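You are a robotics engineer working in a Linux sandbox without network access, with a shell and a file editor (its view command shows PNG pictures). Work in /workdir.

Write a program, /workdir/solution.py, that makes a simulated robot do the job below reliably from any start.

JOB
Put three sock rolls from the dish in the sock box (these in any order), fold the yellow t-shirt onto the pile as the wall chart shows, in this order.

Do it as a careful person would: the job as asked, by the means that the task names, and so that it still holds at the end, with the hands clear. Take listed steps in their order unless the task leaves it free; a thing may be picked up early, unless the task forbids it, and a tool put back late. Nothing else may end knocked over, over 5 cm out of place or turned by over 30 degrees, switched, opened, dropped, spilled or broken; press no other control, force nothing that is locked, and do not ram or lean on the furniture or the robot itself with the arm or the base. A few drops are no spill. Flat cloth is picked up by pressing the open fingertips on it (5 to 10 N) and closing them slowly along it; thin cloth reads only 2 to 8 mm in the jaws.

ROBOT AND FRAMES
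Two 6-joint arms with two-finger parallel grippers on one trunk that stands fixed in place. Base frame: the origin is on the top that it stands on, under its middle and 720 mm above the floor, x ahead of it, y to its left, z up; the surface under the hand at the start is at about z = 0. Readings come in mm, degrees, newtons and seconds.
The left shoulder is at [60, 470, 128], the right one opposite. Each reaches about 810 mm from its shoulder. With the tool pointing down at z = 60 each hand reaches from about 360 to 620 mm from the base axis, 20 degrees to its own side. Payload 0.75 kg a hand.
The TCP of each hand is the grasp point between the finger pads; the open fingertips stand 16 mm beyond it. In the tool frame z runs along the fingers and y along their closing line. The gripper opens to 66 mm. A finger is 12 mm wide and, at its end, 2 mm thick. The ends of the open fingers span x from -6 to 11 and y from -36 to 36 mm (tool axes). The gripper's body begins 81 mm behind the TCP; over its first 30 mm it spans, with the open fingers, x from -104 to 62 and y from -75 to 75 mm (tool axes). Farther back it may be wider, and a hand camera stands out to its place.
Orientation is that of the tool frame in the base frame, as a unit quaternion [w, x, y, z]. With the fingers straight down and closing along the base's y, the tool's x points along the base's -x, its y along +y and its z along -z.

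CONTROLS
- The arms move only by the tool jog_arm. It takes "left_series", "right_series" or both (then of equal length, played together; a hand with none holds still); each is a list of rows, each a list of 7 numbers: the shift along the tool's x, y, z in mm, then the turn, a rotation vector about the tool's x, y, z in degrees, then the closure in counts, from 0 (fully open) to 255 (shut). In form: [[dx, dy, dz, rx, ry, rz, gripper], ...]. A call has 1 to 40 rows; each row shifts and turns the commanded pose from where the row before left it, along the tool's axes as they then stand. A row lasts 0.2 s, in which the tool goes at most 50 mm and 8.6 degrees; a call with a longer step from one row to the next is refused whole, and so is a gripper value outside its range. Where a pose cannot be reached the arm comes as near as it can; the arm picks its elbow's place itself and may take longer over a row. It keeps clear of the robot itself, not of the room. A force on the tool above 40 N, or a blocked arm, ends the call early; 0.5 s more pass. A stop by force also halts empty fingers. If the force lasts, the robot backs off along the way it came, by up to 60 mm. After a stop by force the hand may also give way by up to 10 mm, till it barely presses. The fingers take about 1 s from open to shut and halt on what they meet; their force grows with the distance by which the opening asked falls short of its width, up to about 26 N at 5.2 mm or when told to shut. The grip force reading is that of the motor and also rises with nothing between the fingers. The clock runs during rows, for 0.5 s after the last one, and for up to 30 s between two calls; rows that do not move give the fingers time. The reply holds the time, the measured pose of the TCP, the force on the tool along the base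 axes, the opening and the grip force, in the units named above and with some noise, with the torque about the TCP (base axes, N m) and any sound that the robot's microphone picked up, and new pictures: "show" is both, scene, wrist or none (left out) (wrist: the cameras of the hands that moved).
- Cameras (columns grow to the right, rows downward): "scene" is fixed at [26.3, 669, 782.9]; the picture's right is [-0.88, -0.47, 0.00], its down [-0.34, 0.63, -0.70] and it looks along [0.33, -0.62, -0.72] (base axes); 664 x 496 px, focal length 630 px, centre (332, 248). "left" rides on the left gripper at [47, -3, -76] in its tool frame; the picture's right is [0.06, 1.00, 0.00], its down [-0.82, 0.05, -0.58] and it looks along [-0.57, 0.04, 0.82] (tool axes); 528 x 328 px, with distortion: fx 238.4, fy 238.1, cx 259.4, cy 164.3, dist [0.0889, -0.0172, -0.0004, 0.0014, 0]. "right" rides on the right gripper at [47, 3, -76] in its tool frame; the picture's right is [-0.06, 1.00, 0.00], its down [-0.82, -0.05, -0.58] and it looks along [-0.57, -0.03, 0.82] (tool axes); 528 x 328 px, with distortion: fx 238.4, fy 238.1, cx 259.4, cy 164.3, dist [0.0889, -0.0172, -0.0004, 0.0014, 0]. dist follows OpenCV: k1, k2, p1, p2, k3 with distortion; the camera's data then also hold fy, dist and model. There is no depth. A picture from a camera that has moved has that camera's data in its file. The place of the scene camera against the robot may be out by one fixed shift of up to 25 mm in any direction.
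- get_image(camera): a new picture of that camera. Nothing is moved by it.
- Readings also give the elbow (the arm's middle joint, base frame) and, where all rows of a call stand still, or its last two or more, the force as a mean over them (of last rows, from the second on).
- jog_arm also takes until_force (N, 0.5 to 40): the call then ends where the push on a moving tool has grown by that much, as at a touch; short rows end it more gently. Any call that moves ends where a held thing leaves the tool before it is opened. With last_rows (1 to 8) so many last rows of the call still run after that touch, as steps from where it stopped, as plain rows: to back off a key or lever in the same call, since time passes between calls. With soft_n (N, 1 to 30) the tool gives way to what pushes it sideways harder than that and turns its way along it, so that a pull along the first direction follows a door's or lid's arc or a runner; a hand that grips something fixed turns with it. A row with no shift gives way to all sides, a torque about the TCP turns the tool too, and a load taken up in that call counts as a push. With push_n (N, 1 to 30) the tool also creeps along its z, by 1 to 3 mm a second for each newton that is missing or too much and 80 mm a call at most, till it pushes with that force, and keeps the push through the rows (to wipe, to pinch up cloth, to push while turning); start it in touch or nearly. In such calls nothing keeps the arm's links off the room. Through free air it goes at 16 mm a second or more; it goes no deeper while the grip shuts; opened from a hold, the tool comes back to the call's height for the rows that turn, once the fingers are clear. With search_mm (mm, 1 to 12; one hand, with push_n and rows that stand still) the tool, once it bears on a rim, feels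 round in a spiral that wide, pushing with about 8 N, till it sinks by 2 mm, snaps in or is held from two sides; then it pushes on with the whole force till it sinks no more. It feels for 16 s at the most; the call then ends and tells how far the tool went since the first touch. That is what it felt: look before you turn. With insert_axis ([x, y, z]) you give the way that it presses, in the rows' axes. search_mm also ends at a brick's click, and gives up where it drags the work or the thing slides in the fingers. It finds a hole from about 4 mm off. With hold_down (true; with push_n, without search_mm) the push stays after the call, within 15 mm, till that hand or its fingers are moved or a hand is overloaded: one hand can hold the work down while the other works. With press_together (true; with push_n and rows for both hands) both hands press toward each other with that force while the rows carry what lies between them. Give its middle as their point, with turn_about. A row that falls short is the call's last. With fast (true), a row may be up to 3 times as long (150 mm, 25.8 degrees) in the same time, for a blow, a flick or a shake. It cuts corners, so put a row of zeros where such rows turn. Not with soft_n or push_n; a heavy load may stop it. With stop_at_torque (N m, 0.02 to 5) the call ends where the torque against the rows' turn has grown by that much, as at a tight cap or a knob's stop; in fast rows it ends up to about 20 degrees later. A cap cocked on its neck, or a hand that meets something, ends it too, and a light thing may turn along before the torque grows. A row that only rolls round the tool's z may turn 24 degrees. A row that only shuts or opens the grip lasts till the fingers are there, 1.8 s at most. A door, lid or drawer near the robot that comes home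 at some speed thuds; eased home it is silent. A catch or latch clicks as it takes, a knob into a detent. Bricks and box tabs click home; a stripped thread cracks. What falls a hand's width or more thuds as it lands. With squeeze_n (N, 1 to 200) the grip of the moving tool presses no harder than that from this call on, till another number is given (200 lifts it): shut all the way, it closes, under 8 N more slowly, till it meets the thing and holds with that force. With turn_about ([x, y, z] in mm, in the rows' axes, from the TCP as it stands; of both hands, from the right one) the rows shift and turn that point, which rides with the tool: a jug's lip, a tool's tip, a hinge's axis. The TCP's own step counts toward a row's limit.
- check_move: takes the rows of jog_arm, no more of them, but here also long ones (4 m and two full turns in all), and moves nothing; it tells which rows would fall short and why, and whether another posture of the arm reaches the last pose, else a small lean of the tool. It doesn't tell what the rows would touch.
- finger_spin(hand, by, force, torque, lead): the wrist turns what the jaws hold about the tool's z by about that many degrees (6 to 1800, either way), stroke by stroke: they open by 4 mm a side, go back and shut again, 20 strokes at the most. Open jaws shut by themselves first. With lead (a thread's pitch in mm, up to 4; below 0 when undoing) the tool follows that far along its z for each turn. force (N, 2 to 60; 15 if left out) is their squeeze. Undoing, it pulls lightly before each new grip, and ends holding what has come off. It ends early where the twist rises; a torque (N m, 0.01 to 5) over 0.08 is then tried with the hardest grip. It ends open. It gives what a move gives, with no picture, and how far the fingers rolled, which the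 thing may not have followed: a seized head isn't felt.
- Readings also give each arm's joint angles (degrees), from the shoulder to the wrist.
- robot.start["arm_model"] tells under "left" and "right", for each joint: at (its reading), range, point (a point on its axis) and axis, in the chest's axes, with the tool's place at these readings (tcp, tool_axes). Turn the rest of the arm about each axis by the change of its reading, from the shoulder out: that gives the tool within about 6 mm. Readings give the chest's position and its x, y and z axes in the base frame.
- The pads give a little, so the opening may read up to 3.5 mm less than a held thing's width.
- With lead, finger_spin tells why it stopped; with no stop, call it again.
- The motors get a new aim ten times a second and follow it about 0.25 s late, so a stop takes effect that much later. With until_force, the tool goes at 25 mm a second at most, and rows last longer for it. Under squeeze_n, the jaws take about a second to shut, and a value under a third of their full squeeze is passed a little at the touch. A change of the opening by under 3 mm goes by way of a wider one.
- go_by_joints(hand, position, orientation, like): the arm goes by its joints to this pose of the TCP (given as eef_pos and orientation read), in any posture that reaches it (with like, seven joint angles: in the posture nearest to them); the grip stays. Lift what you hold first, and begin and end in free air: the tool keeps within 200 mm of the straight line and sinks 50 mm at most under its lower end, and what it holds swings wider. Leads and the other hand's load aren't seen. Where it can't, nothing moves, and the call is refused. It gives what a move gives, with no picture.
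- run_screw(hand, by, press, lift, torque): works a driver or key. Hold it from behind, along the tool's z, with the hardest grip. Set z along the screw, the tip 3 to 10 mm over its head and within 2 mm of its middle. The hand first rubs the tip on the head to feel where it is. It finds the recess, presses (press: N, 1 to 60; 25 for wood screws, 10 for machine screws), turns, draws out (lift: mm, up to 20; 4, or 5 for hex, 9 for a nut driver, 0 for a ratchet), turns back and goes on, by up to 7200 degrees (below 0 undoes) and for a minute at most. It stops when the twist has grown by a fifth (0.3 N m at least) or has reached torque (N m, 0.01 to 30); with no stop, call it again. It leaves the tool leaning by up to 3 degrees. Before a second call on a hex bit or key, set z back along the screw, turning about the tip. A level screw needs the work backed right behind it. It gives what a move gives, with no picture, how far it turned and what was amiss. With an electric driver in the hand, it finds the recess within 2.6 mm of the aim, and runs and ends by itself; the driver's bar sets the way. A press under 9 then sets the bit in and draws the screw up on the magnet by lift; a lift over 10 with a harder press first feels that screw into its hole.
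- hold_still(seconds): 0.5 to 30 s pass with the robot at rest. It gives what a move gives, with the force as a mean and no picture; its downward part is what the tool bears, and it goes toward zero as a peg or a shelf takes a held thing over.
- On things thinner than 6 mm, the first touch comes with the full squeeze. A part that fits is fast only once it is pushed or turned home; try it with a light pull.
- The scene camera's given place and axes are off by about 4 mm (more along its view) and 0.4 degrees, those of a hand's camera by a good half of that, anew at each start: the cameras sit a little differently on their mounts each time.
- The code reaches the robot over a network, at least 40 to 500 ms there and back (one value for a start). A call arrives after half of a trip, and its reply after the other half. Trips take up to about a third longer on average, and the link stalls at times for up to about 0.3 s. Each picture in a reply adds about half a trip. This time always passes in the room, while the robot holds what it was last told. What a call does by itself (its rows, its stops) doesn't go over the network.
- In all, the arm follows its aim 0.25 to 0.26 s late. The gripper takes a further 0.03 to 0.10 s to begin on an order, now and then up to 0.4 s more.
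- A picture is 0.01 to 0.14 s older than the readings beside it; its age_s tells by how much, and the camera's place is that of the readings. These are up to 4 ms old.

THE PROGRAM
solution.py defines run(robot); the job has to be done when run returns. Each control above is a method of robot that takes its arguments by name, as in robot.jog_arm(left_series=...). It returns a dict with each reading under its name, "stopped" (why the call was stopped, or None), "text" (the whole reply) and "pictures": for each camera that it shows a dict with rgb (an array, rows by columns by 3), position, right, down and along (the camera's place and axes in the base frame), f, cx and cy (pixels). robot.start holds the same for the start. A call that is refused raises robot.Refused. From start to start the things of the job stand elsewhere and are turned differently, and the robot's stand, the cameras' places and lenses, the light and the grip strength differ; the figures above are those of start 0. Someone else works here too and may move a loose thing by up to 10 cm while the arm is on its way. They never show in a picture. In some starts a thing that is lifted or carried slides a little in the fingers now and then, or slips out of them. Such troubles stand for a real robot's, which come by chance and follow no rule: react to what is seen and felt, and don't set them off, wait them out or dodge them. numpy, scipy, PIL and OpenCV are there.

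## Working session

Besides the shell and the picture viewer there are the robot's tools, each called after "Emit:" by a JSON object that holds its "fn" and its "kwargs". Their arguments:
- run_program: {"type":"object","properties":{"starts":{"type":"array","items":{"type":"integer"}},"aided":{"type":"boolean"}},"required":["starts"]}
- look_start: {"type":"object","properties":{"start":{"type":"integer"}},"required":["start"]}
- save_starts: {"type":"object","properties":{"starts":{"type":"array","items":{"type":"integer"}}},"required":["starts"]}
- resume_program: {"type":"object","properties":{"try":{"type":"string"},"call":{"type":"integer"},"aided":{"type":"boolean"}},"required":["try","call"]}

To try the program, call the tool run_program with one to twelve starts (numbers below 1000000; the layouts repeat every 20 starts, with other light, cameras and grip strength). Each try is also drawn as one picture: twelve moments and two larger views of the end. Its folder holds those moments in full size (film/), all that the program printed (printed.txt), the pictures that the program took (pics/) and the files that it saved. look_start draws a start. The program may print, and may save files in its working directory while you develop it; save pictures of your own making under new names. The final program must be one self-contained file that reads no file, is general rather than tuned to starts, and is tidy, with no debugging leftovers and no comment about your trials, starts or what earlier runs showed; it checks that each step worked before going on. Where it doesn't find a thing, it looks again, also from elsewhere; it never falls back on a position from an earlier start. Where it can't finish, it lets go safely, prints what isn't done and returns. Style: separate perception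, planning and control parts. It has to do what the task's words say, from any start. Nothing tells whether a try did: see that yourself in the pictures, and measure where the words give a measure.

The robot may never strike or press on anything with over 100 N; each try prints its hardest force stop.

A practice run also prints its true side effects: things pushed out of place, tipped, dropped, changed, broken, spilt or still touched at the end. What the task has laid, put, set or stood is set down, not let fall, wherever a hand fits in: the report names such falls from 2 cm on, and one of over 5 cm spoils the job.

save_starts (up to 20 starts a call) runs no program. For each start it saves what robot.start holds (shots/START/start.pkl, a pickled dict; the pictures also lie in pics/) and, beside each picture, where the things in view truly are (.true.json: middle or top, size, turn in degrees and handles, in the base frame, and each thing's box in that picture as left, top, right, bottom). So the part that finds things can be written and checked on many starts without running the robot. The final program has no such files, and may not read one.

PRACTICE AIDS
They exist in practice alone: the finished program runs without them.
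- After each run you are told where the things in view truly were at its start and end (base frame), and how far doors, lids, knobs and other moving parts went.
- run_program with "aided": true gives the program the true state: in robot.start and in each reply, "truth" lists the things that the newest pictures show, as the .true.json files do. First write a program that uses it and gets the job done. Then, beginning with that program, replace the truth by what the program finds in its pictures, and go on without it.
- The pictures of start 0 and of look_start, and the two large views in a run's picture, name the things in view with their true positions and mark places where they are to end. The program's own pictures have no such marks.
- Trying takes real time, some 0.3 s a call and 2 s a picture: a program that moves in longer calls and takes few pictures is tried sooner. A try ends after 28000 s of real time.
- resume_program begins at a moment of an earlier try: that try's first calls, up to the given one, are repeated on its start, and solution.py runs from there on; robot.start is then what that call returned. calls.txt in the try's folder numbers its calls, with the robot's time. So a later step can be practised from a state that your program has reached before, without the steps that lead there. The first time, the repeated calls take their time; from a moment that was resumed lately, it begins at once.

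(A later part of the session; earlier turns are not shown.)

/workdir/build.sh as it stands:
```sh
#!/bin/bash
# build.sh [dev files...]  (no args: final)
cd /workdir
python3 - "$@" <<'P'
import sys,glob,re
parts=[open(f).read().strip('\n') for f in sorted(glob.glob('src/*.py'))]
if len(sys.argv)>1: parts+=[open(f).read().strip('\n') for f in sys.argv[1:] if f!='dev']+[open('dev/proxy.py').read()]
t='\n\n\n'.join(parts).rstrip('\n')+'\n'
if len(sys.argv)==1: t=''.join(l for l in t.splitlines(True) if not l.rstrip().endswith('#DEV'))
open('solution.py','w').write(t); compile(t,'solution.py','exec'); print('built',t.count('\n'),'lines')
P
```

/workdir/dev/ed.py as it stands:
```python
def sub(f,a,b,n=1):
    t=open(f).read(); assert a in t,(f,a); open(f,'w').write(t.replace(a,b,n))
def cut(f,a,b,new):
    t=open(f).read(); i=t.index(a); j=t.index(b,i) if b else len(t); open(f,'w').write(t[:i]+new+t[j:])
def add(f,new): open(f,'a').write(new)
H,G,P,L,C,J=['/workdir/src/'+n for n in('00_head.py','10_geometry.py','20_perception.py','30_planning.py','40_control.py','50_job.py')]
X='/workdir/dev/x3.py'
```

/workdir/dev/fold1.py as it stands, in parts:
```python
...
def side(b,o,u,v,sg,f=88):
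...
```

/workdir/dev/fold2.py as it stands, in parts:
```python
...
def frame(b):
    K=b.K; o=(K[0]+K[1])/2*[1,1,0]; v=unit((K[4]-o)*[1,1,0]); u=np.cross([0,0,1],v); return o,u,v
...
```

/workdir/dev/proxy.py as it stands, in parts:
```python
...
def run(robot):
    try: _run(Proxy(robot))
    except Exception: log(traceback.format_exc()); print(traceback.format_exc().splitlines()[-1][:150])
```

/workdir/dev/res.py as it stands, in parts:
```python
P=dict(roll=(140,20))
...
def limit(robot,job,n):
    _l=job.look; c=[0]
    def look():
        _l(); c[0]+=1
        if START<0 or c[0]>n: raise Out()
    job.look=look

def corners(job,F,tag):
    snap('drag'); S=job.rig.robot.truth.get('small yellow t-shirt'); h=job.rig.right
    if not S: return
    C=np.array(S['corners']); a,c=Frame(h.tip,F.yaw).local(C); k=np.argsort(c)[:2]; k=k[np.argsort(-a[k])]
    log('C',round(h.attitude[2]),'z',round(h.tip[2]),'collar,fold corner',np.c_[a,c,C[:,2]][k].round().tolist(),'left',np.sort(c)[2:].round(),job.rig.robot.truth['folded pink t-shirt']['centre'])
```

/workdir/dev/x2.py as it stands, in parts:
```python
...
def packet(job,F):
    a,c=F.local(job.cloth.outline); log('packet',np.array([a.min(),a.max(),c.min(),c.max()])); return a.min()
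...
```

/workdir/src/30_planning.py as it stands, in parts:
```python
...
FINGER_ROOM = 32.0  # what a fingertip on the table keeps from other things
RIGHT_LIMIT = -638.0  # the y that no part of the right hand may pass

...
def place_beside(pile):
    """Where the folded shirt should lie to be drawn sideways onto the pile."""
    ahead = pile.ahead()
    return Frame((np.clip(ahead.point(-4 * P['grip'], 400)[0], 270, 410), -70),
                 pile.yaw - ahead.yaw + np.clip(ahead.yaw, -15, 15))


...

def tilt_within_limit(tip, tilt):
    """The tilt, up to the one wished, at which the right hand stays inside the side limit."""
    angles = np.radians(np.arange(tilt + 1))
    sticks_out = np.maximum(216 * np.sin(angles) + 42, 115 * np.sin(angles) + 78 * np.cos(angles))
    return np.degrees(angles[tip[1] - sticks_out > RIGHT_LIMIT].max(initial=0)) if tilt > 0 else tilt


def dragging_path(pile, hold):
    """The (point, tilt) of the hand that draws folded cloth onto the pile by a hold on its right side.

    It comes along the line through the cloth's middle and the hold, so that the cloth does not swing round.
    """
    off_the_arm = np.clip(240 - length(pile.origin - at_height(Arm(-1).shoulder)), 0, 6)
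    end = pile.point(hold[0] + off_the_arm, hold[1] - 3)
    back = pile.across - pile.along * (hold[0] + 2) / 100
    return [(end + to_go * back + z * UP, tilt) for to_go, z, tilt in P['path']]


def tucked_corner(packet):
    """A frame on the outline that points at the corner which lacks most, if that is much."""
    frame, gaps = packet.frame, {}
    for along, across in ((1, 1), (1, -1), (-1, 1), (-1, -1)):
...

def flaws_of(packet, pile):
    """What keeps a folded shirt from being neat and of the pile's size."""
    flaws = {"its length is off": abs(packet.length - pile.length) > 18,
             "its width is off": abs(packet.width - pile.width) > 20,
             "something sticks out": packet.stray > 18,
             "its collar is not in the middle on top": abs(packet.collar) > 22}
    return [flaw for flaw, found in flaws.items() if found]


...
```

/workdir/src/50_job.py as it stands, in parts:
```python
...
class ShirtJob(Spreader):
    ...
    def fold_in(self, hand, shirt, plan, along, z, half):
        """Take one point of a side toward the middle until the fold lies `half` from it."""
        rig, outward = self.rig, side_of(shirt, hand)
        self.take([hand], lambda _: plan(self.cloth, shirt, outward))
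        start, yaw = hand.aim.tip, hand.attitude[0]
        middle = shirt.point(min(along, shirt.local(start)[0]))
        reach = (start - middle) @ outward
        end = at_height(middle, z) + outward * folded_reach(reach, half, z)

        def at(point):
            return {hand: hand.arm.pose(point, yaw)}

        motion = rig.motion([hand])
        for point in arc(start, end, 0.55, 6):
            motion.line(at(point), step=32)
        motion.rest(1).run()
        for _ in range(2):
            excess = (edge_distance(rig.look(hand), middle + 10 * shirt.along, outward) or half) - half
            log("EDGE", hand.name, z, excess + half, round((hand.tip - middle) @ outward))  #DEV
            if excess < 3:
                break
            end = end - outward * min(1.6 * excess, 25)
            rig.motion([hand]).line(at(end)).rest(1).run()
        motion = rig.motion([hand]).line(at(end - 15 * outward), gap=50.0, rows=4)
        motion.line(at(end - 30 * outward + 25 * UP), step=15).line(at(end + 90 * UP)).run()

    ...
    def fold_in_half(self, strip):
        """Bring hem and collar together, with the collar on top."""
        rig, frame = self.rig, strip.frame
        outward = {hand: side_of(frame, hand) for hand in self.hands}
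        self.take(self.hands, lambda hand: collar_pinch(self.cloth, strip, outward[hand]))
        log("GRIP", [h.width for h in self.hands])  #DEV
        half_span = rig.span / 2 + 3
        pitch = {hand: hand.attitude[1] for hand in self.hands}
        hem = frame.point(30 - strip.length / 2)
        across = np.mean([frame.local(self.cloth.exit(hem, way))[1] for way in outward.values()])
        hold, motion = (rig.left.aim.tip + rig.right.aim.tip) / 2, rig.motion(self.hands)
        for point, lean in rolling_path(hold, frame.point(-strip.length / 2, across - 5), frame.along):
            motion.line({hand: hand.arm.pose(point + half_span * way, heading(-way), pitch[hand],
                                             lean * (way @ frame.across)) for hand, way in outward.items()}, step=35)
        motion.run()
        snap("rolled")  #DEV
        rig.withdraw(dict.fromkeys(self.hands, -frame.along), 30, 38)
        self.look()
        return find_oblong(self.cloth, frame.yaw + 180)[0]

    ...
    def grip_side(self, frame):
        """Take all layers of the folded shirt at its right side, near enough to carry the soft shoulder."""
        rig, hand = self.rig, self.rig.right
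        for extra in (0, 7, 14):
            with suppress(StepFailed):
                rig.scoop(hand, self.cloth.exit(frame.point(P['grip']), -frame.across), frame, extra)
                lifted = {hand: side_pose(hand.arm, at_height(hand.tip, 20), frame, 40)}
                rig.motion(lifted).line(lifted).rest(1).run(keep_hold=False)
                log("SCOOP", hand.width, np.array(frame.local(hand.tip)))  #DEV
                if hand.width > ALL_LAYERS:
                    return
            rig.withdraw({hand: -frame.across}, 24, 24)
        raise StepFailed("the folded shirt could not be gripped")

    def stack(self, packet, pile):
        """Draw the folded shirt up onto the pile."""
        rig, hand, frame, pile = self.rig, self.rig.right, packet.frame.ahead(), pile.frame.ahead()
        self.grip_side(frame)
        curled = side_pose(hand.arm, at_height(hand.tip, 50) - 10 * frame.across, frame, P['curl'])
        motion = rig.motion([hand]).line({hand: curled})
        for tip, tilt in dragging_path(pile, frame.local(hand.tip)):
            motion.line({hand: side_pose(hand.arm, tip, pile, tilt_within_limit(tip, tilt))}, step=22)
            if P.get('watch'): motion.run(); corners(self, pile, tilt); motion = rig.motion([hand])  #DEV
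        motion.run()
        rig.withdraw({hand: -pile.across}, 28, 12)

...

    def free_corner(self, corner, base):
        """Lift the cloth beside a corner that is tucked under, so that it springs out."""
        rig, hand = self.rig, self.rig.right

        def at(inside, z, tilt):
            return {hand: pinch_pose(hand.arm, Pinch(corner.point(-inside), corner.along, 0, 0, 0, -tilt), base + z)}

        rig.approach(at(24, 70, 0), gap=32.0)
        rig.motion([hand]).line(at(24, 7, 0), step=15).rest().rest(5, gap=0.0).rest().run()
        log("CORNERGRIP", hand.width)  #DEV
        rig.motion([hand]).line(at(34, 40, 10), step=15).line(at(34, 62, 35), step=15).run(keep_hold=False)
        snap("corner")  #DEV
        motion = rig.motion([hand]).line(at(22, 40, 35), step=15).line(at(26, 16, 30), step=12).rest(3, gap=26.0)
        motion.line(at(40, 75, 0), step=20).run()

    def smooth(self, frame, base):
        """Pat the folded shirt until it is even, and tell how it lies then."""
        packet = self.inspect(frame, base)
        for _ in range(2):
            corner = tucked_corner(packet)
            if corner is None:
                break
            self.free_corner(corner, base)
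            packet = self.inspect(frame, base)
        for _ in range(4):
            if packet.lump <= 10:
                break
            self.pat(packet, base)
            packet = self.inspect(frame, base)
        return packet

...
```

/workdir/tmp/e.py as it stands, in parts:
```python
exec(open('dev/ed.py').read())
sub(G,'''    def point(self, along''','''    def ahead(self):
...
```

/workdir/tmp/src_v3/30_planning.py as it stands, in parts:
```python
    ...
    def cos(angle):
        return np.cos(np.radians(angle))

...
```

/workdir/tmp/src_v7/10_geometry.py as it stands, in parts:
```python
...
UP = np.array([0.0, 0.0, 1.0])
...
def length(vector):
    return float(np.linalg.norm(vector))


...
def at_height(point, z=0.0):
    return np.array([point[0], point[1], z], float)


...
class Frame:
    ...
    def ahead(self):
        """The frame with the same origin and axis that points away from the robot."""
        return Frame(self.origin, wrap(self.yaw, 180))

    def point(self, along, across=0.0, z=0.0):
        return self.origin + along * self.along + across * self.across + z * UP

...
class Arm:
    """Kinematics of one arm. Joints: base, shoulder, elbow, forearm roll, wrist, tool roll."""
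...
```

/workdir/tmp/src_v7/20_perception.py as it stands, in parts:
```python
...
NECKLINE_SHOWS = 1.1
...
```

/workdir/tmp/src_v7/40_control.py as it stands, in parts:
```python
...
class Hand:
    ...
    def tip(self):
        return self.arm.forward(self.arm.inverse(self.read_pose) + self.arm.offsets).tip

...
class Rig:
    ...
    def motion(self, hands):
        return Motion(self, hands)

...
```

```bash
cd /workdir && cat src/20_perception.py
```

```text
# ---------------------------------------------------------------------------
# Perception: pictures and calibration
# ---------------------------------------------------------------------------

# A finger's corners in tool axes, y counted outward from its pad.
FINGER = np.array([[-7, -1.5, 17], [12, -1.5, 17], [-7, 4, 17], [12, 4, 17],
                   [-40, 10, -58], [31, 6, -58], [-40, 40, -58], [31, 30, -58]], float)


def disc(radius):
    return cv2.getStructuringElement(cv2.MORPH_ELLIPSE, (2 * radius + 1,) * 2)


def opened(mask, radius):
    return cv2.morphologyEx(mask.astype(np.uint8), cv2.MORPH_OPEN, disc(radius)) > 0


def grown(mask, radius):
    return cv2.dilate(mask.astype(np.uint8), disc(radius)) > 0


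def blobs(mask, least):
    """The connected parts of a mask with at least so many cells, largest first."""
    _, labels, stats, _ = cv2.connectedComponentsWithStats(mask.astype(np.uint8))
    sizes = stats[:, cv2.CC_STAT_AREA]
    return [labels == k for k in np.argsort(-sizes) if k > 0 and sizes[k] >= least]


class View:
    """A hand camera's picture, placed by the arm's calibrated joints."""

    def __init__(self, picture, arm, joints, gap):
        self.rgb, self.arm, self.joints = np.asarray(picture["rgb"]), arm, joints
        self.lens = np.array([[picture["f"], 0, picture["cx"]], [0, picture["fy"], picture["cy"]],
                              [0, 0, 1]], float)
        self.distortion = np.array(picture["dist"], float)
        tool = arm.forward(joints)
        self.mount = Pose(tool.axes.T @ (picture["position"] - tool.tip),
                          tool.axes.T @ np.array([picture[k] for k in ("right", "down", "along")]).T)
        self.clear = self._clear_of_fingers(gap)
        self.glare = self.rgb[..., 0] >= 250  # redder than the picture can show

    def camera(self):
        tool = self.arm.forward(self.joints + self.arm.offsets)
        twist, shift = self.arm.camera_error.reshape(2, 3)
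        return tool.tip + tool.axes @ (self.mount.tip + shift), tool.axes @ self.mount.axes @ turn(*twist)

    def _pixels(self, seen):
        """Pixels of points given in the camera's axes."""
        flat = seen[..., :2] / np.maximum(seen[..., 2:], 1.0)
        r2 = np.minimum((flat * flat).sum(-1, keepdims=True), 3.0)
        flat = flat * (1 + self.distortion[0] * r2 + self.distortion[1] * r2 * r2)
        return flat * self.lens.diagonal()[:2] + self.lens[:2, 2]

    def _clear_of_fingers(self, gap):
        clear = np.pad(np.ones(np.subtract(self.rgb.shape[:2], 2), np.uint8), 1)
        for side in (1, -1):
            corners = (FINGER + [0, gap / 2, 0]) * [1, side, 1] - TIP
            pixels = self._pixels((corners - self.mount.tip) @ self.mount.axes)
            cv2.fillConvexPoly(clear, cv2.convexHull(pixels.astype(np.int32)), 0)
        return clear > 0

    def project(self, points):
        origin, axes = self.camera()
        return self._pixels((points - origin) @ axes)

    def bearings(self, pixels):
        """Unit rays through pixels, in the camera's axes."""
        flat = cv2.undistortPoints(np.reshape(pixels, (-1, 1, 2)).astype(float), self.lens, self.distortion)
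        rays = np.c_[flat[:, 0], np.ones(len(flat))]
        return rays / np.linalg.norm(rays, axis=1, keepdims=True)

    def tints(self):
        """The log ratios red to green and green to blue, which shadows hardly change."""
        return -np.diff(np.log(cv2.GaussianBlur(self.rgb.astype(np.float32), (0, 0), 0.8) + 6))

    def robot_parts(self):
        """Pixels that show the fingers or something else dark and grey."""
        red, yellow = np.moveaxis(self.tints(), 2, 0)
        dark = (self.rgb.max(2) < 62) & (np.abs(red - 0.1) < 0.22) & (np.abs(yellow - 0.1) < 0.25)
        return ~self.clear | opened(dark, 3)

    def sample(self, image, points):
        """The image's values where the points of a two-dimensional array appear; 0 outside."""
        pixels = np.clip(self.project(points), -9, 9999).astype(np.float32)
        return cv2.remap(image.astype(np.float32), pixels[..., 0], pixels[..., 1], cv2.INTER_LINEAR)


def common_rays(views):
    """Pairs of rays to the same spot from two views, as view indices and bearings."""
    sift, matcher = cv2.SIFT_create(nfeatures=900, contrastThreshold=0.02), cv2.BFMatcher()
    features = {}
    for index, view in enumerate(views):
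        usable = ~grown(view.robot_parts(), 5)
        points, marks = sift.detectAndCompute(view.rgb[..., 1].copy(), usable.astype(np.uint8))
        if len(points) > 1:
            features[index] = view.bearings([p.pt for p in points]), np.sqrt(marks)
    pairs = []
    for i, j in combinations(features, 2):
        for best, second in matcher.knnMatch(features[i][1], features[j][1], k=2):
            if best.distance < 0.75 * second.distance:
                pairs.append((i, j, features[i][0][best.queryIdx], features[j][0][best.trainIdx]))
    return [np.array(column) for column in zip(*pairs)]


def calibrate(views, arms):
    """Set the joint and camera errors at which the rays to common spots meet; tell how many do."""
    first, second, bearings_a, bearings_b = common_rays(views)
    likely = np.tile([0.8, 0.4, 0.4, 2.0, 1.5, 2.5] + [0.15] * 3 + [1.5] * 3, len(arms))

    def misses(errors):
        for arm, part in zip(arms, errors.reshape(-1, 2, 6)):
            arm.offsets, arm.camera_error = part
        origins, axes = map(np.array, zip(*(view.camera() for view in views)))
        a = np.einsum("nij,nj->ni", axes[first], bearings_a)
        b = np.einsum("nij,nj->ni", axes[second], bearings_b)
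        base = origins[second] - origins[first]
        plane_a, plane_b = np.cross(base, a), np.cross(base, b)
        return np.degrees((plane_a * b).sum(1) / np.sqrt((plane_a ** 2 + plane_b ** 2).sum(1) + 1))

    errors = np.zeros(len(likely))
    for slack in (4.0, 2.0, 1.0, 0.5, 0.3, 0.2, 0.2, 0.2):
        excess = (misses(errors) / slack) ** 2
        weights = 1 / (slack * np.sqrt((1 + excess) * (1 + excess / 4)))
        errors = least_squares(lambda x: np.r_[weights * misses(x), x / likely], errors,
                               x_scale=likely, max_nfev=4).x
    return int((np.abs(misses(errors)) < 0.3).sum())


# ---------------------------------------------------------------------------
# Perception: things on the table
# ---------------------------------------------------------------------------

CELL = 2.0
GRID = np.stack(np.meshgrid(np.arange(-60, 690, CELL), np.arange(-640, 590, CELL), 0.0,
                            indexing="ij"), -1)[:, :, 0]

# Positive where a pixel's tints, less the table's, are those of the colour.
COLOURS = {
    "yellow": lambda red, yellow: yellow - 0.27,
    "red": lambda red, yellow: np.minimum(red - 0.36, -yellow),
    "pink": lambda red, yellow: np.minimum(red - 0.05, -yellow - 0.22),
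    "blue": lambda red, yellow: -red - 0.36,
    "neither shirt nor table": lambda red, yellow: np.maximum(-red - 0.25, -yellow - 0.17),
}
SOCK_AREA, SOCK_MIDDLE, BOX_RIM, PILE_TOP = 2500.0, 22.0, 55.0, 42.0

# The spread shirt's outline on one side, along and across from the middle of the hem.
HALF_WIDTH, SHIRT_LENGTH = 156.0, 428.0
HEM_END = [(0, 0), (0, HALF_WIDTH), (110, HALF_WIDTH)]
INSIDE_FLANK = [(110, 148), (258, 148), (380, 126)]
COLLAR_END = [(415, 0), (SHIRT_LENGTH, 55), (398, 120)]
SLEEVE_TIP = (325, 232)
HALF_SHIRT = np.array([(0, 0), (0, HALF_WIDTH), (245, HALF_WIDTH), (245, 182), SLEEVE_TIP, (392, 133),
                       (SHIRT_LENGTH, 55), (415, 0)])

NECKLINE_SHOWS = 1.1
PILE_ROUNDING = 1.05  # how much larger a shirt of the pile is than its rounded top looks

Block = namedtuple("Block", "frame length width")


def learn_table_tint(views, arm):
    red, yellow, clear, glare = np.array([
        view.sample(np.dstack([view.tints(), view.clear, view.glare]), GRID[80:350:4, 50:570:4])
        for view in views if view.arm is arm]).T
    usual = np.median(yellow[clear > 0.99])
    bare = (clear > 0.99) & (np.abs(yellow - usual) < 0.08)
    arm.table_tint = np.array([np.median(red[bare & (glare <= glare[bare].min())]), usual])


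def colour_score(view, colour):
    red, yellow = np.moveaxis(view.tints() - view.arm.table_tint, 2, 0)
    return COLOURS[colour](red + 0.35 * (view.glare & (yellow < -0.2)), yellow)


def colour_at(view, colour, points):
    """For a two-dimensional array of points: 1 where the colour shows, -1 where another, 0 unseen."""
    layers = view.sample(np.dstack([colour_score(view, colour), ~grown(view.robot_parts(), 1)]), points)
    return (np.sign(layers[..., 0]) * (layers[..., 1] > 0.99)).astype(np.int8)


def top_view(view, colour, z=0.0):
    """Where the colour shows on the table's grid, raised to a height."""
    return colour_at(view, colour, GRID + z * UP)


def agreed(views, colour, z):
    """Where some view shows the colour and none shows another."""
    seen = np.array([top_view(view, colour, z) for view in views])
    return (seen.max(0) > 0) & (seen.min(0) >= 0)


def cells_at(points):
    cells = np.clip((np.asarray(points)[..., :2] - GRID[0, 0, :2]) / CELL, 0, np.subtract(GRID.shape[:2], 1))
    return tuple(cells.round().astype(int).T)


def outline_points(*polylines):
    """Evenly spaced (along, across) points on half outlines and on their mirror images."""
    legs = [np.linspace(a, b, int(length(np.subtract(b, a)) / 10), endpoint=False)
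            for line in polylines for a, b in zip(line, line[1:])]
    return np.concatenate(legs + [leg * [1, -1] for leg in legs])


class Patch:
    """A connected area on the table's grid."""

    def __init__(self, mask):
        self.mask = mask
        self.area, self.centre = mask.sum() * CELL ** 2, GRID[mask].mean(0)
        contours, _ = cv2.findContours(mask.astype(np.uint8), cv2.RETR_EXTERNAL, cv2.CHAIN_APPROX_NONE)
        self.contour = max(contours, key=len)
        self.rim = tuple(self.contour[:, 0, ::-1].T)
        self.outline = GRID[self.rim]

    def corners(self):
        hull = cv2.approxPolyDP(cv2.convexHull(self.contour), 5 / CELL, True)
        return GRID[tuple(hull[:, 0, ::-1].T)]

    def covers(self, points):
        return self.mask[cells_at(points)]

    def extreme(self, toward, near=None, within=np.inf):
        """The outline's farthest point in a direction, optionally only of those near a place."""
        points = self.outline
        if near is not None:
            distances = np.linalg.norm(points - at_height(near), axis=1)
            points = points[distances <= max(within, distances.min() + 5)]
        return points[points @ toward >= (points @ toward).max() - 1.5].mean(0)

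    def exit(self, start, toward):
        """Where a line through a point, followed in a direction, last leaves the patch."""
        line = Frame(start, heading(toward))
        along, across = line.local(self.outline)
        return line.point(along[np.abs(across) <= np.abs(across).min() + 3].max())

    def fit(self, frame, template):
        """The frame near the given one that lays the template on the outline, and the gaps."""
        tree = cKDTree(self.outline)

        def gaps(x):
            return tree.query(Frame(x, x[2]).place(template))[0]

        x = minimize(lambda x: np.log1p((gaps(x) / 6) ** 2).mean(), [*frame.origin[:2], frame.yaw],
                     method="Nelder-Mead", options={"xatol": 0.1, "initial_simplex": np.add(
                         [*frame.origin[:2], frame.yaw], np.eye(4, 3) * [8, 8, 2])}).x
        return Frame(x, x[2]), gaps(x)


def largest_patch(mask, least_area):
    parts = blobs(opened(mask, 1), least_area / CELL ** 2)
    return Patch(parts[0]) if parts else None


def find_block(view, colour, low, high):
    """The rectangle round a coloured thing that reaches from one height to another."""
    seen = top_view(view, colour, high)
    patch = largest_patch(seen > 0, 14000)
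    if patch is None:
        return None
    upper = patch.outline[~grown(seen == 0, 2)[patch.rim]]
    if len(upper) < 0.85 * len(patch.outline):
        return None
    origin = view.camera()[0]
    lower = origin + (upper - origin) * (origin[2] - low) / (origin[2] - high)

    def reaches(yaw):
        """How far the outline's rays are sure to be from the middle, toward the four sides."""
        sides = np.array([direction(yaw + angle) for angle in (0, 90, 180, 270)]).T
        return np.minimum((upper - patch.centre) @ sides, (lower - patch.centre) @ sides)

    yaw = cv2.minAreaRect(patch.outline[:, :2].astype(np.float32))[2]
    yaw = least_squares(lambda x: (reaches(x[0]) - x[1:]).max(1),
                        [yaw, *np.percentile(reaches(yaw), 92, axis=0)], loss="cauchy", f_scale=2).x[0]
    front, left, back, right = np.percentile(reaches(yaw), 97, axis=0)
    middle = Frame(patch.centre, yaw).point((front - back) / 2, (left - right) / 2)
    if front + back > left + right:
        return Block(Frame(middle, yaw), front + back, left + right)
    return Block(Frame(middle, yaw + 90), left + right, front + back)


def find_box(view):
    return find_block(view, "blue", 0.0, BOX_RIM)


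def find_socks(view):
    """A frame for each sock roll that is seen whole, along its length."""
    seen, socks = top_view(view, "red", SOCK_MIDDLE), []
    unseen = grown(view.sample(view.clear, GRID + SOCK_MIDDLE * UP) < 0.99, 1)
    for blob in blobs(opened(seen > 0, 2), 0.5 * SOCK_AREA / CELL ** 2):
        points = GRID[blob]
        ray = unit(view.camera()[0] - points.mean(0))
        count = max(1, round(len(points) * CELL ** 2 * ray[2] / SOCK_AREA))
        if count > 3 or unseen[blob].sum() > 12:
            continue
        _, labels, _ = cv2.kmeans(points.astype(np.float32), count, None,
                                  (cv2.TERM_CRITERIA_MAX_ITER, 20, 0), 4, cv2.KMEANS_PP_CENTERS)
        for part in (points[labels[:, 0] == k] for k in range(count)):
            slant = ray[:2] / ray[2] * 9.0  # the roll's height smears it along the line of sight
            spread = np.cov(part[:, :2].T) - np.outer(slant, slant)
            socks.append(Frame(part.mean(0), heading(np.linalg.eigh(spread)[1][:, 1])))
    return socks


def find_neckline(view, shirt, z=3.0, leeway=14):
    """How clearly a thin dark line follows the deep curve of the collar's front, and where across."""
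    half = 56 + leeway
    spots = np.stack(np.meshgrid(np.arange(320.0, 420), np.arange(-half, half + 1), indexing="ij"), -1)
    shade = np.log(view.sample(view.rgb[..., 1], shirt.place(spots) + z * UP) + 6)
    lines = cv2.GaussianBlur(shade, (0, 0), 3.0) - cv2.GaussianBlur(shade, (0, 0), 1.2)
    across, middles = np.arange(-36, 37), np.arange(-leeway, leeway + 1, 2)
    curves = [[lines[low + (bend * across ** 2).astype(int), half + middle + across] for middle in middles]
              for low in range(42 - leeway, 40 + leeway) for bend in (0.009, 0.011, 0.0135)]
    strengths = np.percentile(curves, 35, axis=2).max(0) / max(np.median(np.abs(lines)), 1e-3)
    return strengths.max(), middles[strengths.argmax()]


def find_collar(view, folded, z):
    """The neckline at the end that a folded shirt's frame points at."""
    return find_neckline(view, Frame(folded.frame.point(folded.length / 2 - SHIRT_LENGTH), folded.frame.yaw), z, 24)


def find_pile(view):
    """The top shirt of the pile, its frame pointing at the collar."""
    pile = find_block(view, "pink", PILE_TOP - 16, PILE_TOP - 5)
    if pile is None:
        return None
    size = np.multiply(pile[1:], PILE_ROUNDING)
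    ways_round = [Block(Frame(pile.frame.origin, pile.frame.yaw + angle), *size) for angle in (0, 180)]
    return max(ways_round, key=lambda block: find_collar(view, block, PILE_TOP - 2))


class Clutter:
    """Where other things stand on the table. What the shirt covers stays as it was last seen."""

    def __init__(self):
        self.distances = np.full(GRID.shape[:2], np.inf)

    def update(self, views, cloth):
        taken = opened(agreed(views, "neither shirt nor table", 8.0), 3)
        taken |= (self.distances == 0) & grown(cloth.mask, 3)
        self.distances = CELL * cv2.distanceTransform((~taken).astype(np.uint8), cv2.DIST_L2, 5)

    def room(self, points):
        return self.distances[cells_at(points)]


# ---------------------------------------------------------------------------
# Perception: the shirt
# ---------------------------------------------------------------------------

def find_cloth(views, z=4.0):
    return largest_patch(agreed(views, "yellow", z), 6000)


def hangs_under(view, tip):
    """Whether cloth hangs in the air under a point."""
    spots = np.array([[tip + [x, 0, -z] for x in range(-90, 91, 10)] for z in range(200, 321, 20)])
    return (colour_at(view, "yellow", spots) > 0).mean() > 0.1


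def refine_cloth(cloth, view, z=4.0):
    """The footprint with what a view from close by shows of it put in."""
    seen = top_view(view, "yellow", z)
    near = np.linalg.norm(GRID - at_height(view.camera()[0]), axis=2) < 150
    return largest_patch(np.where(near & (seen != 0), seen > 0, cloth.mask), 6000) or cloth


def find_lie(cloth):
    """The frame of the whole shirt that contains the cloth and shares most of its outline."""
    corner = np.array([-400, -600])
    polygon = (np.r_[HALF_SHIRT, HALF_SHIRT[::-1] * [1, -1]] - corner) / CELL
    inside = cv2.fillPoly(np.zeros((600, 600), np.uint8), [polygon[:, ::-1].astype(np.int32)], 1)
    depth, distance = (CELL * cv2.distanceTransform(mask, cv2.DIST_L2, 5) for mask in (inside, 1 - inside))
    merit = np.exp(-((depth + distance) / 11) ** 2) - np.clip((distance - 8) / 20, 0, 1.5)
    centres = np.stack(np.meshgrid(range(110, 350, 8), range(-96, 97, 8)), -1).reshape(-1, 1, 2)
    fits = []
    for frame in (Frame(cloth.centre, yaw) for yaw in range(0, 360, 6)):
        cells = np.clip((np.transpose(frame.local(cloth.outline[::6])) + centres - corner) / CELL, 0, 599)
        merits = merit[tuple(cells.astype(int).T)].mean(0)
        fits.append((merits.max(), Frame(frame.point(*-centres[merits.argmax(), 0]), frame.yaw)))
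    return max(fits, key=lambda fit: fit[0])[1]


def find_hem(cloth):
    """A frame at a square end of the hem's width that faces the robot, pointing into the cloth."""
    best, least = None, 6.5
    for a, b in combinations(cloth.corners() if cloth.area > 65000 else [], 2):
        frame = Frame((a + b) / 2, wrap(heading(b - a) + 90, 180))
        if (abs(length(b - a) - 2 * HALF_WIDTH) < 50 and abs(frame.yaw) < 40
                and frame.local(cloth.outline)[0].min() > -45):
            frame, gaps = cloth.fit(frame, outline_points(HEM_END))
            if gaps.mean() < least:
                best, least = frame, gaps.mean()
    log("hem", best and (round(least, 1), best.origin, round(best.yaw)), cloth.area)  #DEV
    return best


def find_flat_shirt(cloth, hem, slack):
    """The frame from the hem's middle toward the collar, if the body lies flat."""
    frame, gaps = cloth.fit(hem, outline_points(HEM_END, COLLAR_END))
    lacking = 1 - cloth.covers(frame.place(outline_points(INSIDE_FLANK))).mean()
    log("body", frame.origin, round(frame.yaw, 1), gaps.mean().round(1), round(lacking, 2))  #DEV
    return frame if gaps.mean() < 4.5 * slack and lacking < 0.07 * slack ** 2 else None


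def edge_distance(view, start, outward):
    """How far from a point the cloth ends in a direction, seen from close by; None if hidden."""
    spots = np.stack(np.meshgrid(np.arange(45.0, 140), np.arange(-30.0, 31, 5)), -1)
    seen = colour_at(view, "yellow", Frame(start, heading(outward)).place(spots) + 11 * UP)
    ends = [spots[0, k, 0] for line in seen for k in np.flatnonzero(np.diff(line) == -2)[-1:]]
    return float(np.median(ends)) if len(ends) > 3 else None


def find_oblong(cloth, yaw):
    """The rectangle of folded cloth, pointing roughly at a yaw, and how far the outline strays."""
    def strays(x):
        along, across = Frame(x, x[2]).local(cloth.outline)
        return np.maximum(np.abs(along) - x[3], np.abs(across) - x[4])

    reaches = np.percentile(np.abs(Frame(cloth.centre, yaw).local(cloth.outline)), 80, axis=1)
    x = least_squares(strays, [*cloth.centre[:2], yaw, *reaches], loss="cauchy", f_scale=3).x
    frame = Frame(x, x[2])
    collar = np.percentile(frame.local(cloth.outline)[0], 98)
    log("OBLONG", frame.point((collar - x[3]) / 2)[:2], np.array([frame.yaw, collar + x[3], 2 * x[4], strays(x).max(), strays(x).min()]))  #DEV
    return Block(Frame(frame.point((collar - x[3]) / 2), x[2]), collar + x[3], 2 * x[4]), strays(x).max()


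def long_axis(cloth, yaw):
    """The heading of the cloth's longer side that is nearer to a yaw."""
    _, (first, second), angle = cv2.minAreaRect(cloth.outline[:, :2].astype(np.float32))
    return yaw + wrap(angle + 90 * (second > first) - yaw, 180)


def find_upper_face(views, cloth, base):
    """Points on the cloth, at the heights above a base at which the views agree."""
    def grain(view):
        shade = np.log(view.rgb[..., :2].astype(np.float32) + 6).mean(2)
        fine = cv2.GaussianBlur(shade, (0, 0), 0.7) - cv2.GaussianBlur(shade, (0, 0), 3.0)
        return np.dstack([np.tanh(fine / 0.03), ~grown(view.robot_parts(), 4)])

    window = tuple(slice(max(0, cells.min() - 5), cells.max() + 5) for cells in cloth.rim)
    grains, heights, mismatch = [grain(view) for view in views], np.arange(-4.0, 72, 2), []
    for z in base + heights:
        seen = [view.sample(image, GRID[window] + z * UP).T for view, image in zip(views, grains)]
        sums = sum((a[1] * b[1] > 0.99) * np.array([(a[0] - b[0]) ** 2, a[0] ** 2 + b[0] ** 2])
                   for a, b in combinations(seen, 2))
        mismatch.append(np.divide(*gaussian_filter(sums + 1e-7, (0, 2.6, 2.6))).T)
    best = (mismatch + gaussian_filter(mismatch, (2, 6, 6))).argmin(0)
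    inner = ~grown(~cloth.mask, 6)[window]
    return GRID[window][inner] + gaussian_filter(median_filter(heights[best], 7), 1.5)[inner, None] * UP


Packet = namedtuple("Packet", "frame length width stray lump peak collar bare cloth")


def find_packet(views, yaw, base):
    """The folded shirt on a base: its rectangle, what sticks out and stands up, its collar's offset."""
    cloth = find_cloth(views[-1:], base + 18)
    if cloth is None:
        return None
    block, stray = find_oblong(cloth, yaw)
    face = find_upper_face(views, cloth, base)
    peak = face[face[:, 2].argmax()]
    strength, collar = find_collar(views[-1], block, base + 16)
    log("PACKET", base, np.array([*block[1:], stray, cloth.area / block[1] / block[2] * 100, peak[2], np.median(face[:, 2]), strength, collar]))  #DEV
    pink = GRID[opened(top_view(views[-1], "pink", base) > 0, 1)]
    bare = (np.linalg.norm(pink - cloth.centre, axis=1) < 220).sum() * CELL ** 2
    return Packet(*block, stray, peak[2] - np.median(face[:, 2]), peak,
                  collar if strength > NECKLINE_SHOWS else np.inf, bare, cloth)
```

```bash
cd /workdir && cp -r src tmp/src_v8 && python3 dev/brief.py '030_*'; python3 dev/brief.py '026_*'; cat dev/brief.py; ls runs | tail -3; ls runs/030_start1462
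```

```text
030s1282 -12 late looks 6 T [230 182 10 97 39 28 3 0] S 1 [221 189 9 98 41 25 3 2] 3 [222 189 9 98 34 25 3 4] G [6 21 7 14] R [8 2 1 0] []
030s1310 -24 late looks 6 T [227 190 9 96 37 26 2 4] S 1 [227 197 10 97 45 23 2 8] 4 [227 199 9 97 31 23 2 10] G [15 28 8 4] R [-2 8 2 0] []
030s1335 -12 early looks 6 T [226 180 12 97 41 26 3 -2] S 1 [217 185 8 99 40 24 4 -2] 2 [218 184 10 99 36 26 4 -2] G [6 22 5 4] R [6 3 -5 0] []
030s1359 -24 early looks 6 T [220 181 11 97 38 27 3 -8] S 1 [223 186 13 97 38 26 3 -4] 2 [222 186 12 97 36 27 3 -4] G [16 14 4 6] R [-1 -0 3 0] []
030s1374 -12 late looks 6 T [218 185 11 97 38 29 3 -10] S 1 [220 185 10 97 36 27 3 -6] 1 [220 185 10 97 36 27 3 -6] G [18 12 8 10] R [7 0 -0 0] []
030s1387 -24 late looks 8 T [219 186 11 98 36 25 3 6] S 1 [217 191 10 98 39 26 3 8] 3 [218 192 9 98 30 24 3 8] G [8 21 4 6] R [-2 -1 0 0] []
030s1408 -12 early looks 6 T [222 192 9 97 42 25 3 8] S 1 [222 193 4 95 43 24 3 14] 4 [224 194 6 96 32 22 3 14] G [17 29 16 10] R [2 5 -1 316] []
030s1425 -24 early looks 6 T [223 178 11 97 41 31 3 0] S 1 [218 183 9 97 39 28 3 0] 2 [219 184 10 97 36 29 2 0] G [12 21 7 11] R [-1 1 1 0] []
030s1457 -12 late looks 6 T [233 179 12 97 33 24 3 8] S 1 [226 186 11 98 38 26 3 6] 2 [226 185 9 99 32 26 3 6] G [10 20 5 4] R [4 -1 3 0] []
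030s1462 -24 late looks 6 T [225 204 13 95 35 25 2 18] S 1 [220 201 9 94 34 25 3 24] 2 [218 201 7 95 34 26 3 22] G [15 37 11 16] R [8 4 0 384] []
030s1494 -12 early looks 6 T [224 188 11 97 37 28 3 0] S 1 [223 191 10 97 34 24 2 4] 1 [223 191 10 97 34 24 2 4] G [13 19 5 9] R [10 -3 0 0] []
030s1510 -24 early looks 6 T [227 175 9 98 39 27 2 4] S 1 [226 187 9 98 39 26 3 10] 3 [228 186 10 98 34 26 3 12] G [11 13 7 2] R [-3 6 2 0] []
026s1042 6 A looks 6 T [218 173 12 98 46 28 2 6] S 1 [209 180 9 95 53 30 3 0] 2 [212 179 8 97 36 28 3 0] G [10 20 3 30] R [8 -2 0 0] []
026s1070 14 A looks 6 T [227 196 12 96 38 26 3 0] S 1 [214 193 17 92 41 25 3 8] 5 [219 192 19 93 32 23 3 -2] G [10 30 7 22] R [11 -6 -4 3272] ['something sticks out']
026s1095 22 A looks 6 T [224 181 14 98 43 25 3 -2] S 1 [219 187 15 95 38 27 4 -2] 4 [220 185 15 93 34 28 4 -8] G [10 28 2 14] R [16 -7 -8 140] []
026s1119 14 B looks 6 T [223 182 10 98 43 25 3 -6] S 1 [220 190 18 87 52 27 3 -2] 5 [223 189 19 89 38 28 3 0] G [15 28 2 46] R [5 -5 -1 388] ['something sticks out']
026s1134 6 A looks 6 T [221 180 11 98 45 29 2 -2] S 1 [212 182 9 94 44 29 2 -8] 3 [212 181 11 97 36 27 2 -4] G [11 26 2 17] R [3 -5 -1 0] []
026s1147 14 A looks 6 T [227 180 11 98 34 25 3 -2] S 1 [215 185 8 85 48 27 2 -4] 7 [219 185 11 88 35 26 2 -6] G [6 34 1 59] R [-1 -3 -0 1288] []
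026s1168 22 A looks 6 T [225 190 10 97 40 25 2 0] S 3 [208 188 11 97 45 28 3 -10] 2 [211 189 12 96 34 27 3 -10] G [14 10 6 24] R [-0 8 5 1148] []
026s1185 14 B looks 6 T [218 187 9 98 43 30 1 2] S 1 [213 188 11 98 42 28 2 10] 2 [222 189 8 95 37 27 2 10] G [16 22 -4 8] R [6 -0 -4 0] []
026s1217 6 A looks 6 T [225 178 10 97 42 29 3 0] S 2 [208 183 12 94 49 31 3 -12] 2 [213 184 13 96 38 28 3 -12] G [8 13 2 27] R [3 -0 -1 56] []
026s1231 14 A looks 10 T S 0 0 G R
026s1249 22 A looks 10 T S 0 0 G R
026s1272 14 B looks 10 T S 0 0 G R
import sys; sys.path.insert(0,'/workdir/dev')
from util import *
for d in runs(sys.argv[1]):
    t=open(d+'/log.txt').read(); f=lambda k:[re.sub(r'\s+',' ',re.sub(r'(\d)\.\d*',r'\1',x)).replace('[ ','[').replace(' ]',']') for x in re.findall('^'+k+r'\b ?(.*)',t,re.M)]
    K=f('PACKET'); on=[k[3:] for k in K if k.startswith('42')]; tb=[k[2:] for k in K if k.startswith('0')]
    print(name(d),*[p[2:] for p in f('P')],'looks',len(re.findall('snap look',t)),'T',*tb[-1:],'S',len(f('SCOOP')),*on[:1],len(on),*on[-1:],'G',*f('GAPS')[:1],'R',*f('RESULT'),*f('FLAWS'),*[x[:50] for x in f('TROUBLE')],*f('MISSED'),*f('SHORT'))
030_start1462
030_start1494
030_start1510
calls.txt
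film
film.png
log.pkl
log.txt
pics
printed.txt
solution.py
state.pkl
```

```bash
cd /workdir && python3 - <<'E'
exec(open('dev/ed.py').read())
sub(L,"np.clip(ahead.point(-4 * P['grip'], 400)[0], 270, 410)","np.clip(ahead.point(8, 400)[0], 270, 410)")
cut(L,'def tilt_within_limit','def flaws_of','''def tilt_within_limit(tip, tilt):
    """The tilt, up to the one wished, at which the right hand stays inside the side limit."""
    angles = np.radians(np.arange(45))
    sticks_out = np.maximum(216 * np.sin(angles) + 42, 115 * np.sin(angles) + 78 * np.cos(angles))
    return min(tilt, np.degrees(angles[tip[1] - sticks_out > RIGHT_LIMIT].max(initial=0)))


def dragging_path(pile, hold):
    """The (point, tilt) of the hand that draws folded cloth onto the pile by a hold on its right side.

    It comes along the line through the cloth's middle and the hold, so that the cloth does not swing round.
    """
    off_the_arm = np.clip(240 - length(pile.origin - at_height(Arm(-1).shoulder)), 0, 6)
    end = pile.point(hold[0] + off_the_arm, hold[1] - 6)
    back = pile.across - pile.along * (hold[0] + 2) / 100
    return [(end + to_go * back + z * UP, tilt) for to_go, z, tilt in
            ((265, 82, CURL), (225, 104, CURL), (135, 116, CURL), (75, 106, CURL),
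             (42, 82, CURL / 3), (20, 70, 25), (0, 66, 25))]


''')
sub(L,"RIGHT_LIMIT = -638.0","CURL = -18.0  # the tilt that curls a held edge of folded cloth, so that its corners do not droop\nRIGHT_LIMIT = -638.0")
sub(L,'''    flaws = {"its length is off": abs(packet.length - pile.length) > 18,
             "its width is off": abs(packet.width - pile.width) > 20,
             "something sticks out": packet.stray > 18,
''','''    flaws = {"its length is off": abs(packet.length - pile.length) > 17,
             "its width is off": abs(packet.width - pile.width) > 18,
             "it is not square": packet.fill < 0.92,
             "something sticks out": packet.stray > 17,
''')
sub(P,'"frame length width stray lump peak collar bare cloth"','"frame length width fill stray lump peak collar bare"')
sub(P,'''    return Packet(*block, stray, peak[2] - np.median(face[:, 2]), peak,
                  collar if strength > NECKLINE_SHOWS else np.inf, bare, cloth)''','''    return Packet(*block, cloth.area / block.length / block.width, stray, peak[2] - np.median(face[:, 2]), peak,
                  collar if strength > NECKLINE_SHOWS else np.inf, bare)''')
sub(P,'''Packet = namedtuple''','''# A folded shirt: its rectangle and the share of it that the cloth fills, how far cloth sticks out and
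# stands up, where it is highest, its collar's offset, and the area of the pile that shows round it.
Packet = namedtuple''')
sub(P,'''"""The folded shirt on a base: its rectangle, what sticks out and stands up, its collar's offset."""''','''"""The folded shirt on a base of this height, its collar roughly toward the yaw."""''')
sub(J,'"""Take all layers of the folded shirt at its right side, near enough to carry the soft shoulder."""','"""Take all layers of the folded shirt at the middle of its right side."""')
sub(J,"frame.point(P['grip'])","frame.point(-2)")
sub(J,"P['curl']","CURL")
sub(J,"            if P.get('watch'): motion.run(); corners(self, pile, tilt); motion = rig.motion([hand])  #DEV\n","")
cut(J,'    def free_corner','    def smooth','')
cut(J,'''        for _ in range(2):
            corner = tucked''','''        for _ in range(4):
            if packet.lump''','')
sub(J,"across - 5), frame.along)","across - 4), frame.along)")
E
grep -n "P\[\|P\.get" src/*.py; ./build.sh dev/res.py && python3 dev/fake.py 2>&1 | tail -5; cat dev/proxy.py; python3 -m pyflakes --version; python3 -m flake8 --version
```

```text
built 1834 lines
  NEAR 8 withdraw g stack [209.3 242.5 622.3] [ 328.1 -546.4  162.7]
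  NEAR 8 withdraw g stack [209.3 242.5 622.3] [ 328.1 -546.4  162.7]
  NEAR 8 withdraw g stack [209.3 242.5 622.3] [ 328.1 -546.4  162.7]
Not done: folding the t-shirt onto the pile (it is off the pile's edges).
3 piled sim 1556.8000000000004 cpu 16.41243863105774
# ===== dev logging =====
import os, sys, time, pickle, traceback
np.set_printoptions(precision=1, suppress=True, linewidth=220)
cv2.setNumThreads(1)
START = int(re.findall(r'start(\d+)', os.getcwd())[-1]) if 'start' in os.getcwd() else -1
def log(*a):
    if START < 0: return print(*a)
    with open('log.txt', 'a') as f: print(*a, file=f)
class Proxy:
    me = None
    def __init__(s, robot):
        s.r, s.n, s.t0, s.truth, s.rig = robot, 0, time.time(), {}, None
        s.Refused = robot.Refused; s.start = robot.start; Proxy.me = s
        if 'left_width' not in s.start: s.start = robot.hold_still(seconds=0.5); s.n = 1
        s.last = s.start; s.rec('start', s.start)
    def tag(s):
        f = sys._getframe(2); names = []
        while f and len(names) < 2:
            n = f.f_code.co_name
            if n not in ('jog', 'run', 'look_from') and n[0] not in '<_' and not (n == 'look' and 'hand' in f.f_locals): names.append(n)
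            f = f.f_back
        return '.'.join(names[::-1])
    def rec(s, tag, r, rows=0):
        d = {k: v for k, v in {**{k: v for k, v in s.last.items() if k not in ('pictures', 'truth')}, **r}.items() if k != 'arm_model'}; d['tag'] = tag; d['n'] = s.n
        d['pictures'] = {c: dict(p, rgb=cv2.imencode('.png' if c != 'scene' else '.jpg', p['rgb'])[1]) for c, p in (r.get('pictures') or {}).items()}
        if s.rig: d['offsets'] = {h.name: h.arm.offsets.copy() for h in s.rig.hands}; d['aim'] = {h.name: (h.joints.copy(), h.sense.copy(), h.gap) for h in s.rig.hands}
        for t in r.get('truth') or []: s.truth[t['name']] = t
        with open('log.pkl', 'ab') as f: pickle.dump(d, f)
        out = []
        if 'left_width' in r:
            s.last = r
            for h in (s.rig.hands if s.rig else []):
                h.reading = r; out.append(f"| {h.name[0]} {h.tip.round().astype(int)} e{(h.tip - h.aim.tip).round().astype(int)} F{h.force.round().astype(int)} w{h.width}")
        log(s.n, tag, f"r{rows} t{r.get('time_s')} real{time.time() - s.t0:.0f}" if out else '', (r.get('stopped') or '')[:70], *out); s.n += 1
    def jog_arm(s, **k):
        r = s.r.jog_arm(**k); s.rec(s.tag(), r, len(k.get('left_series') or k['right_series'])); return r
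    def get_image(s, **k):
        r = s.r.get_image(**k); s.rec(s.tag() + ' img', r); return r
    def hold_still(s, **k):
        r = s.r.hold_still(**k); s.rec(s.tag(), r); return r
def snap(tag, cam='scene'):
    s = Proxy.me; r = s.r.get_image(camera=cam); s.rec('snap ' + tag, r)
    S = s.truth.get('small yellow t-shirt')
    if S and any(t['name'] == S['name'] for t in r.get('truth') or []): log('    truth', np.array(S['own_corners'] + [S['neck']]).astype(int).tolist(), 'top', S['top_z'], 'c', S['centre'])
_init = Rig.__init__
def _rig_init(self, robot): _init(self, robot); robot.rig = self
Rig.__init__ = _rig_init
_run = run
def run(robot):
    try: _run(Proxy(robot))
    except Exception: log(traceback.format_exc()); print(traceback.format_exc().splitlines()[-1][:150])
python3.13: No module named pyflakes
python3.13: No module named flake8
```

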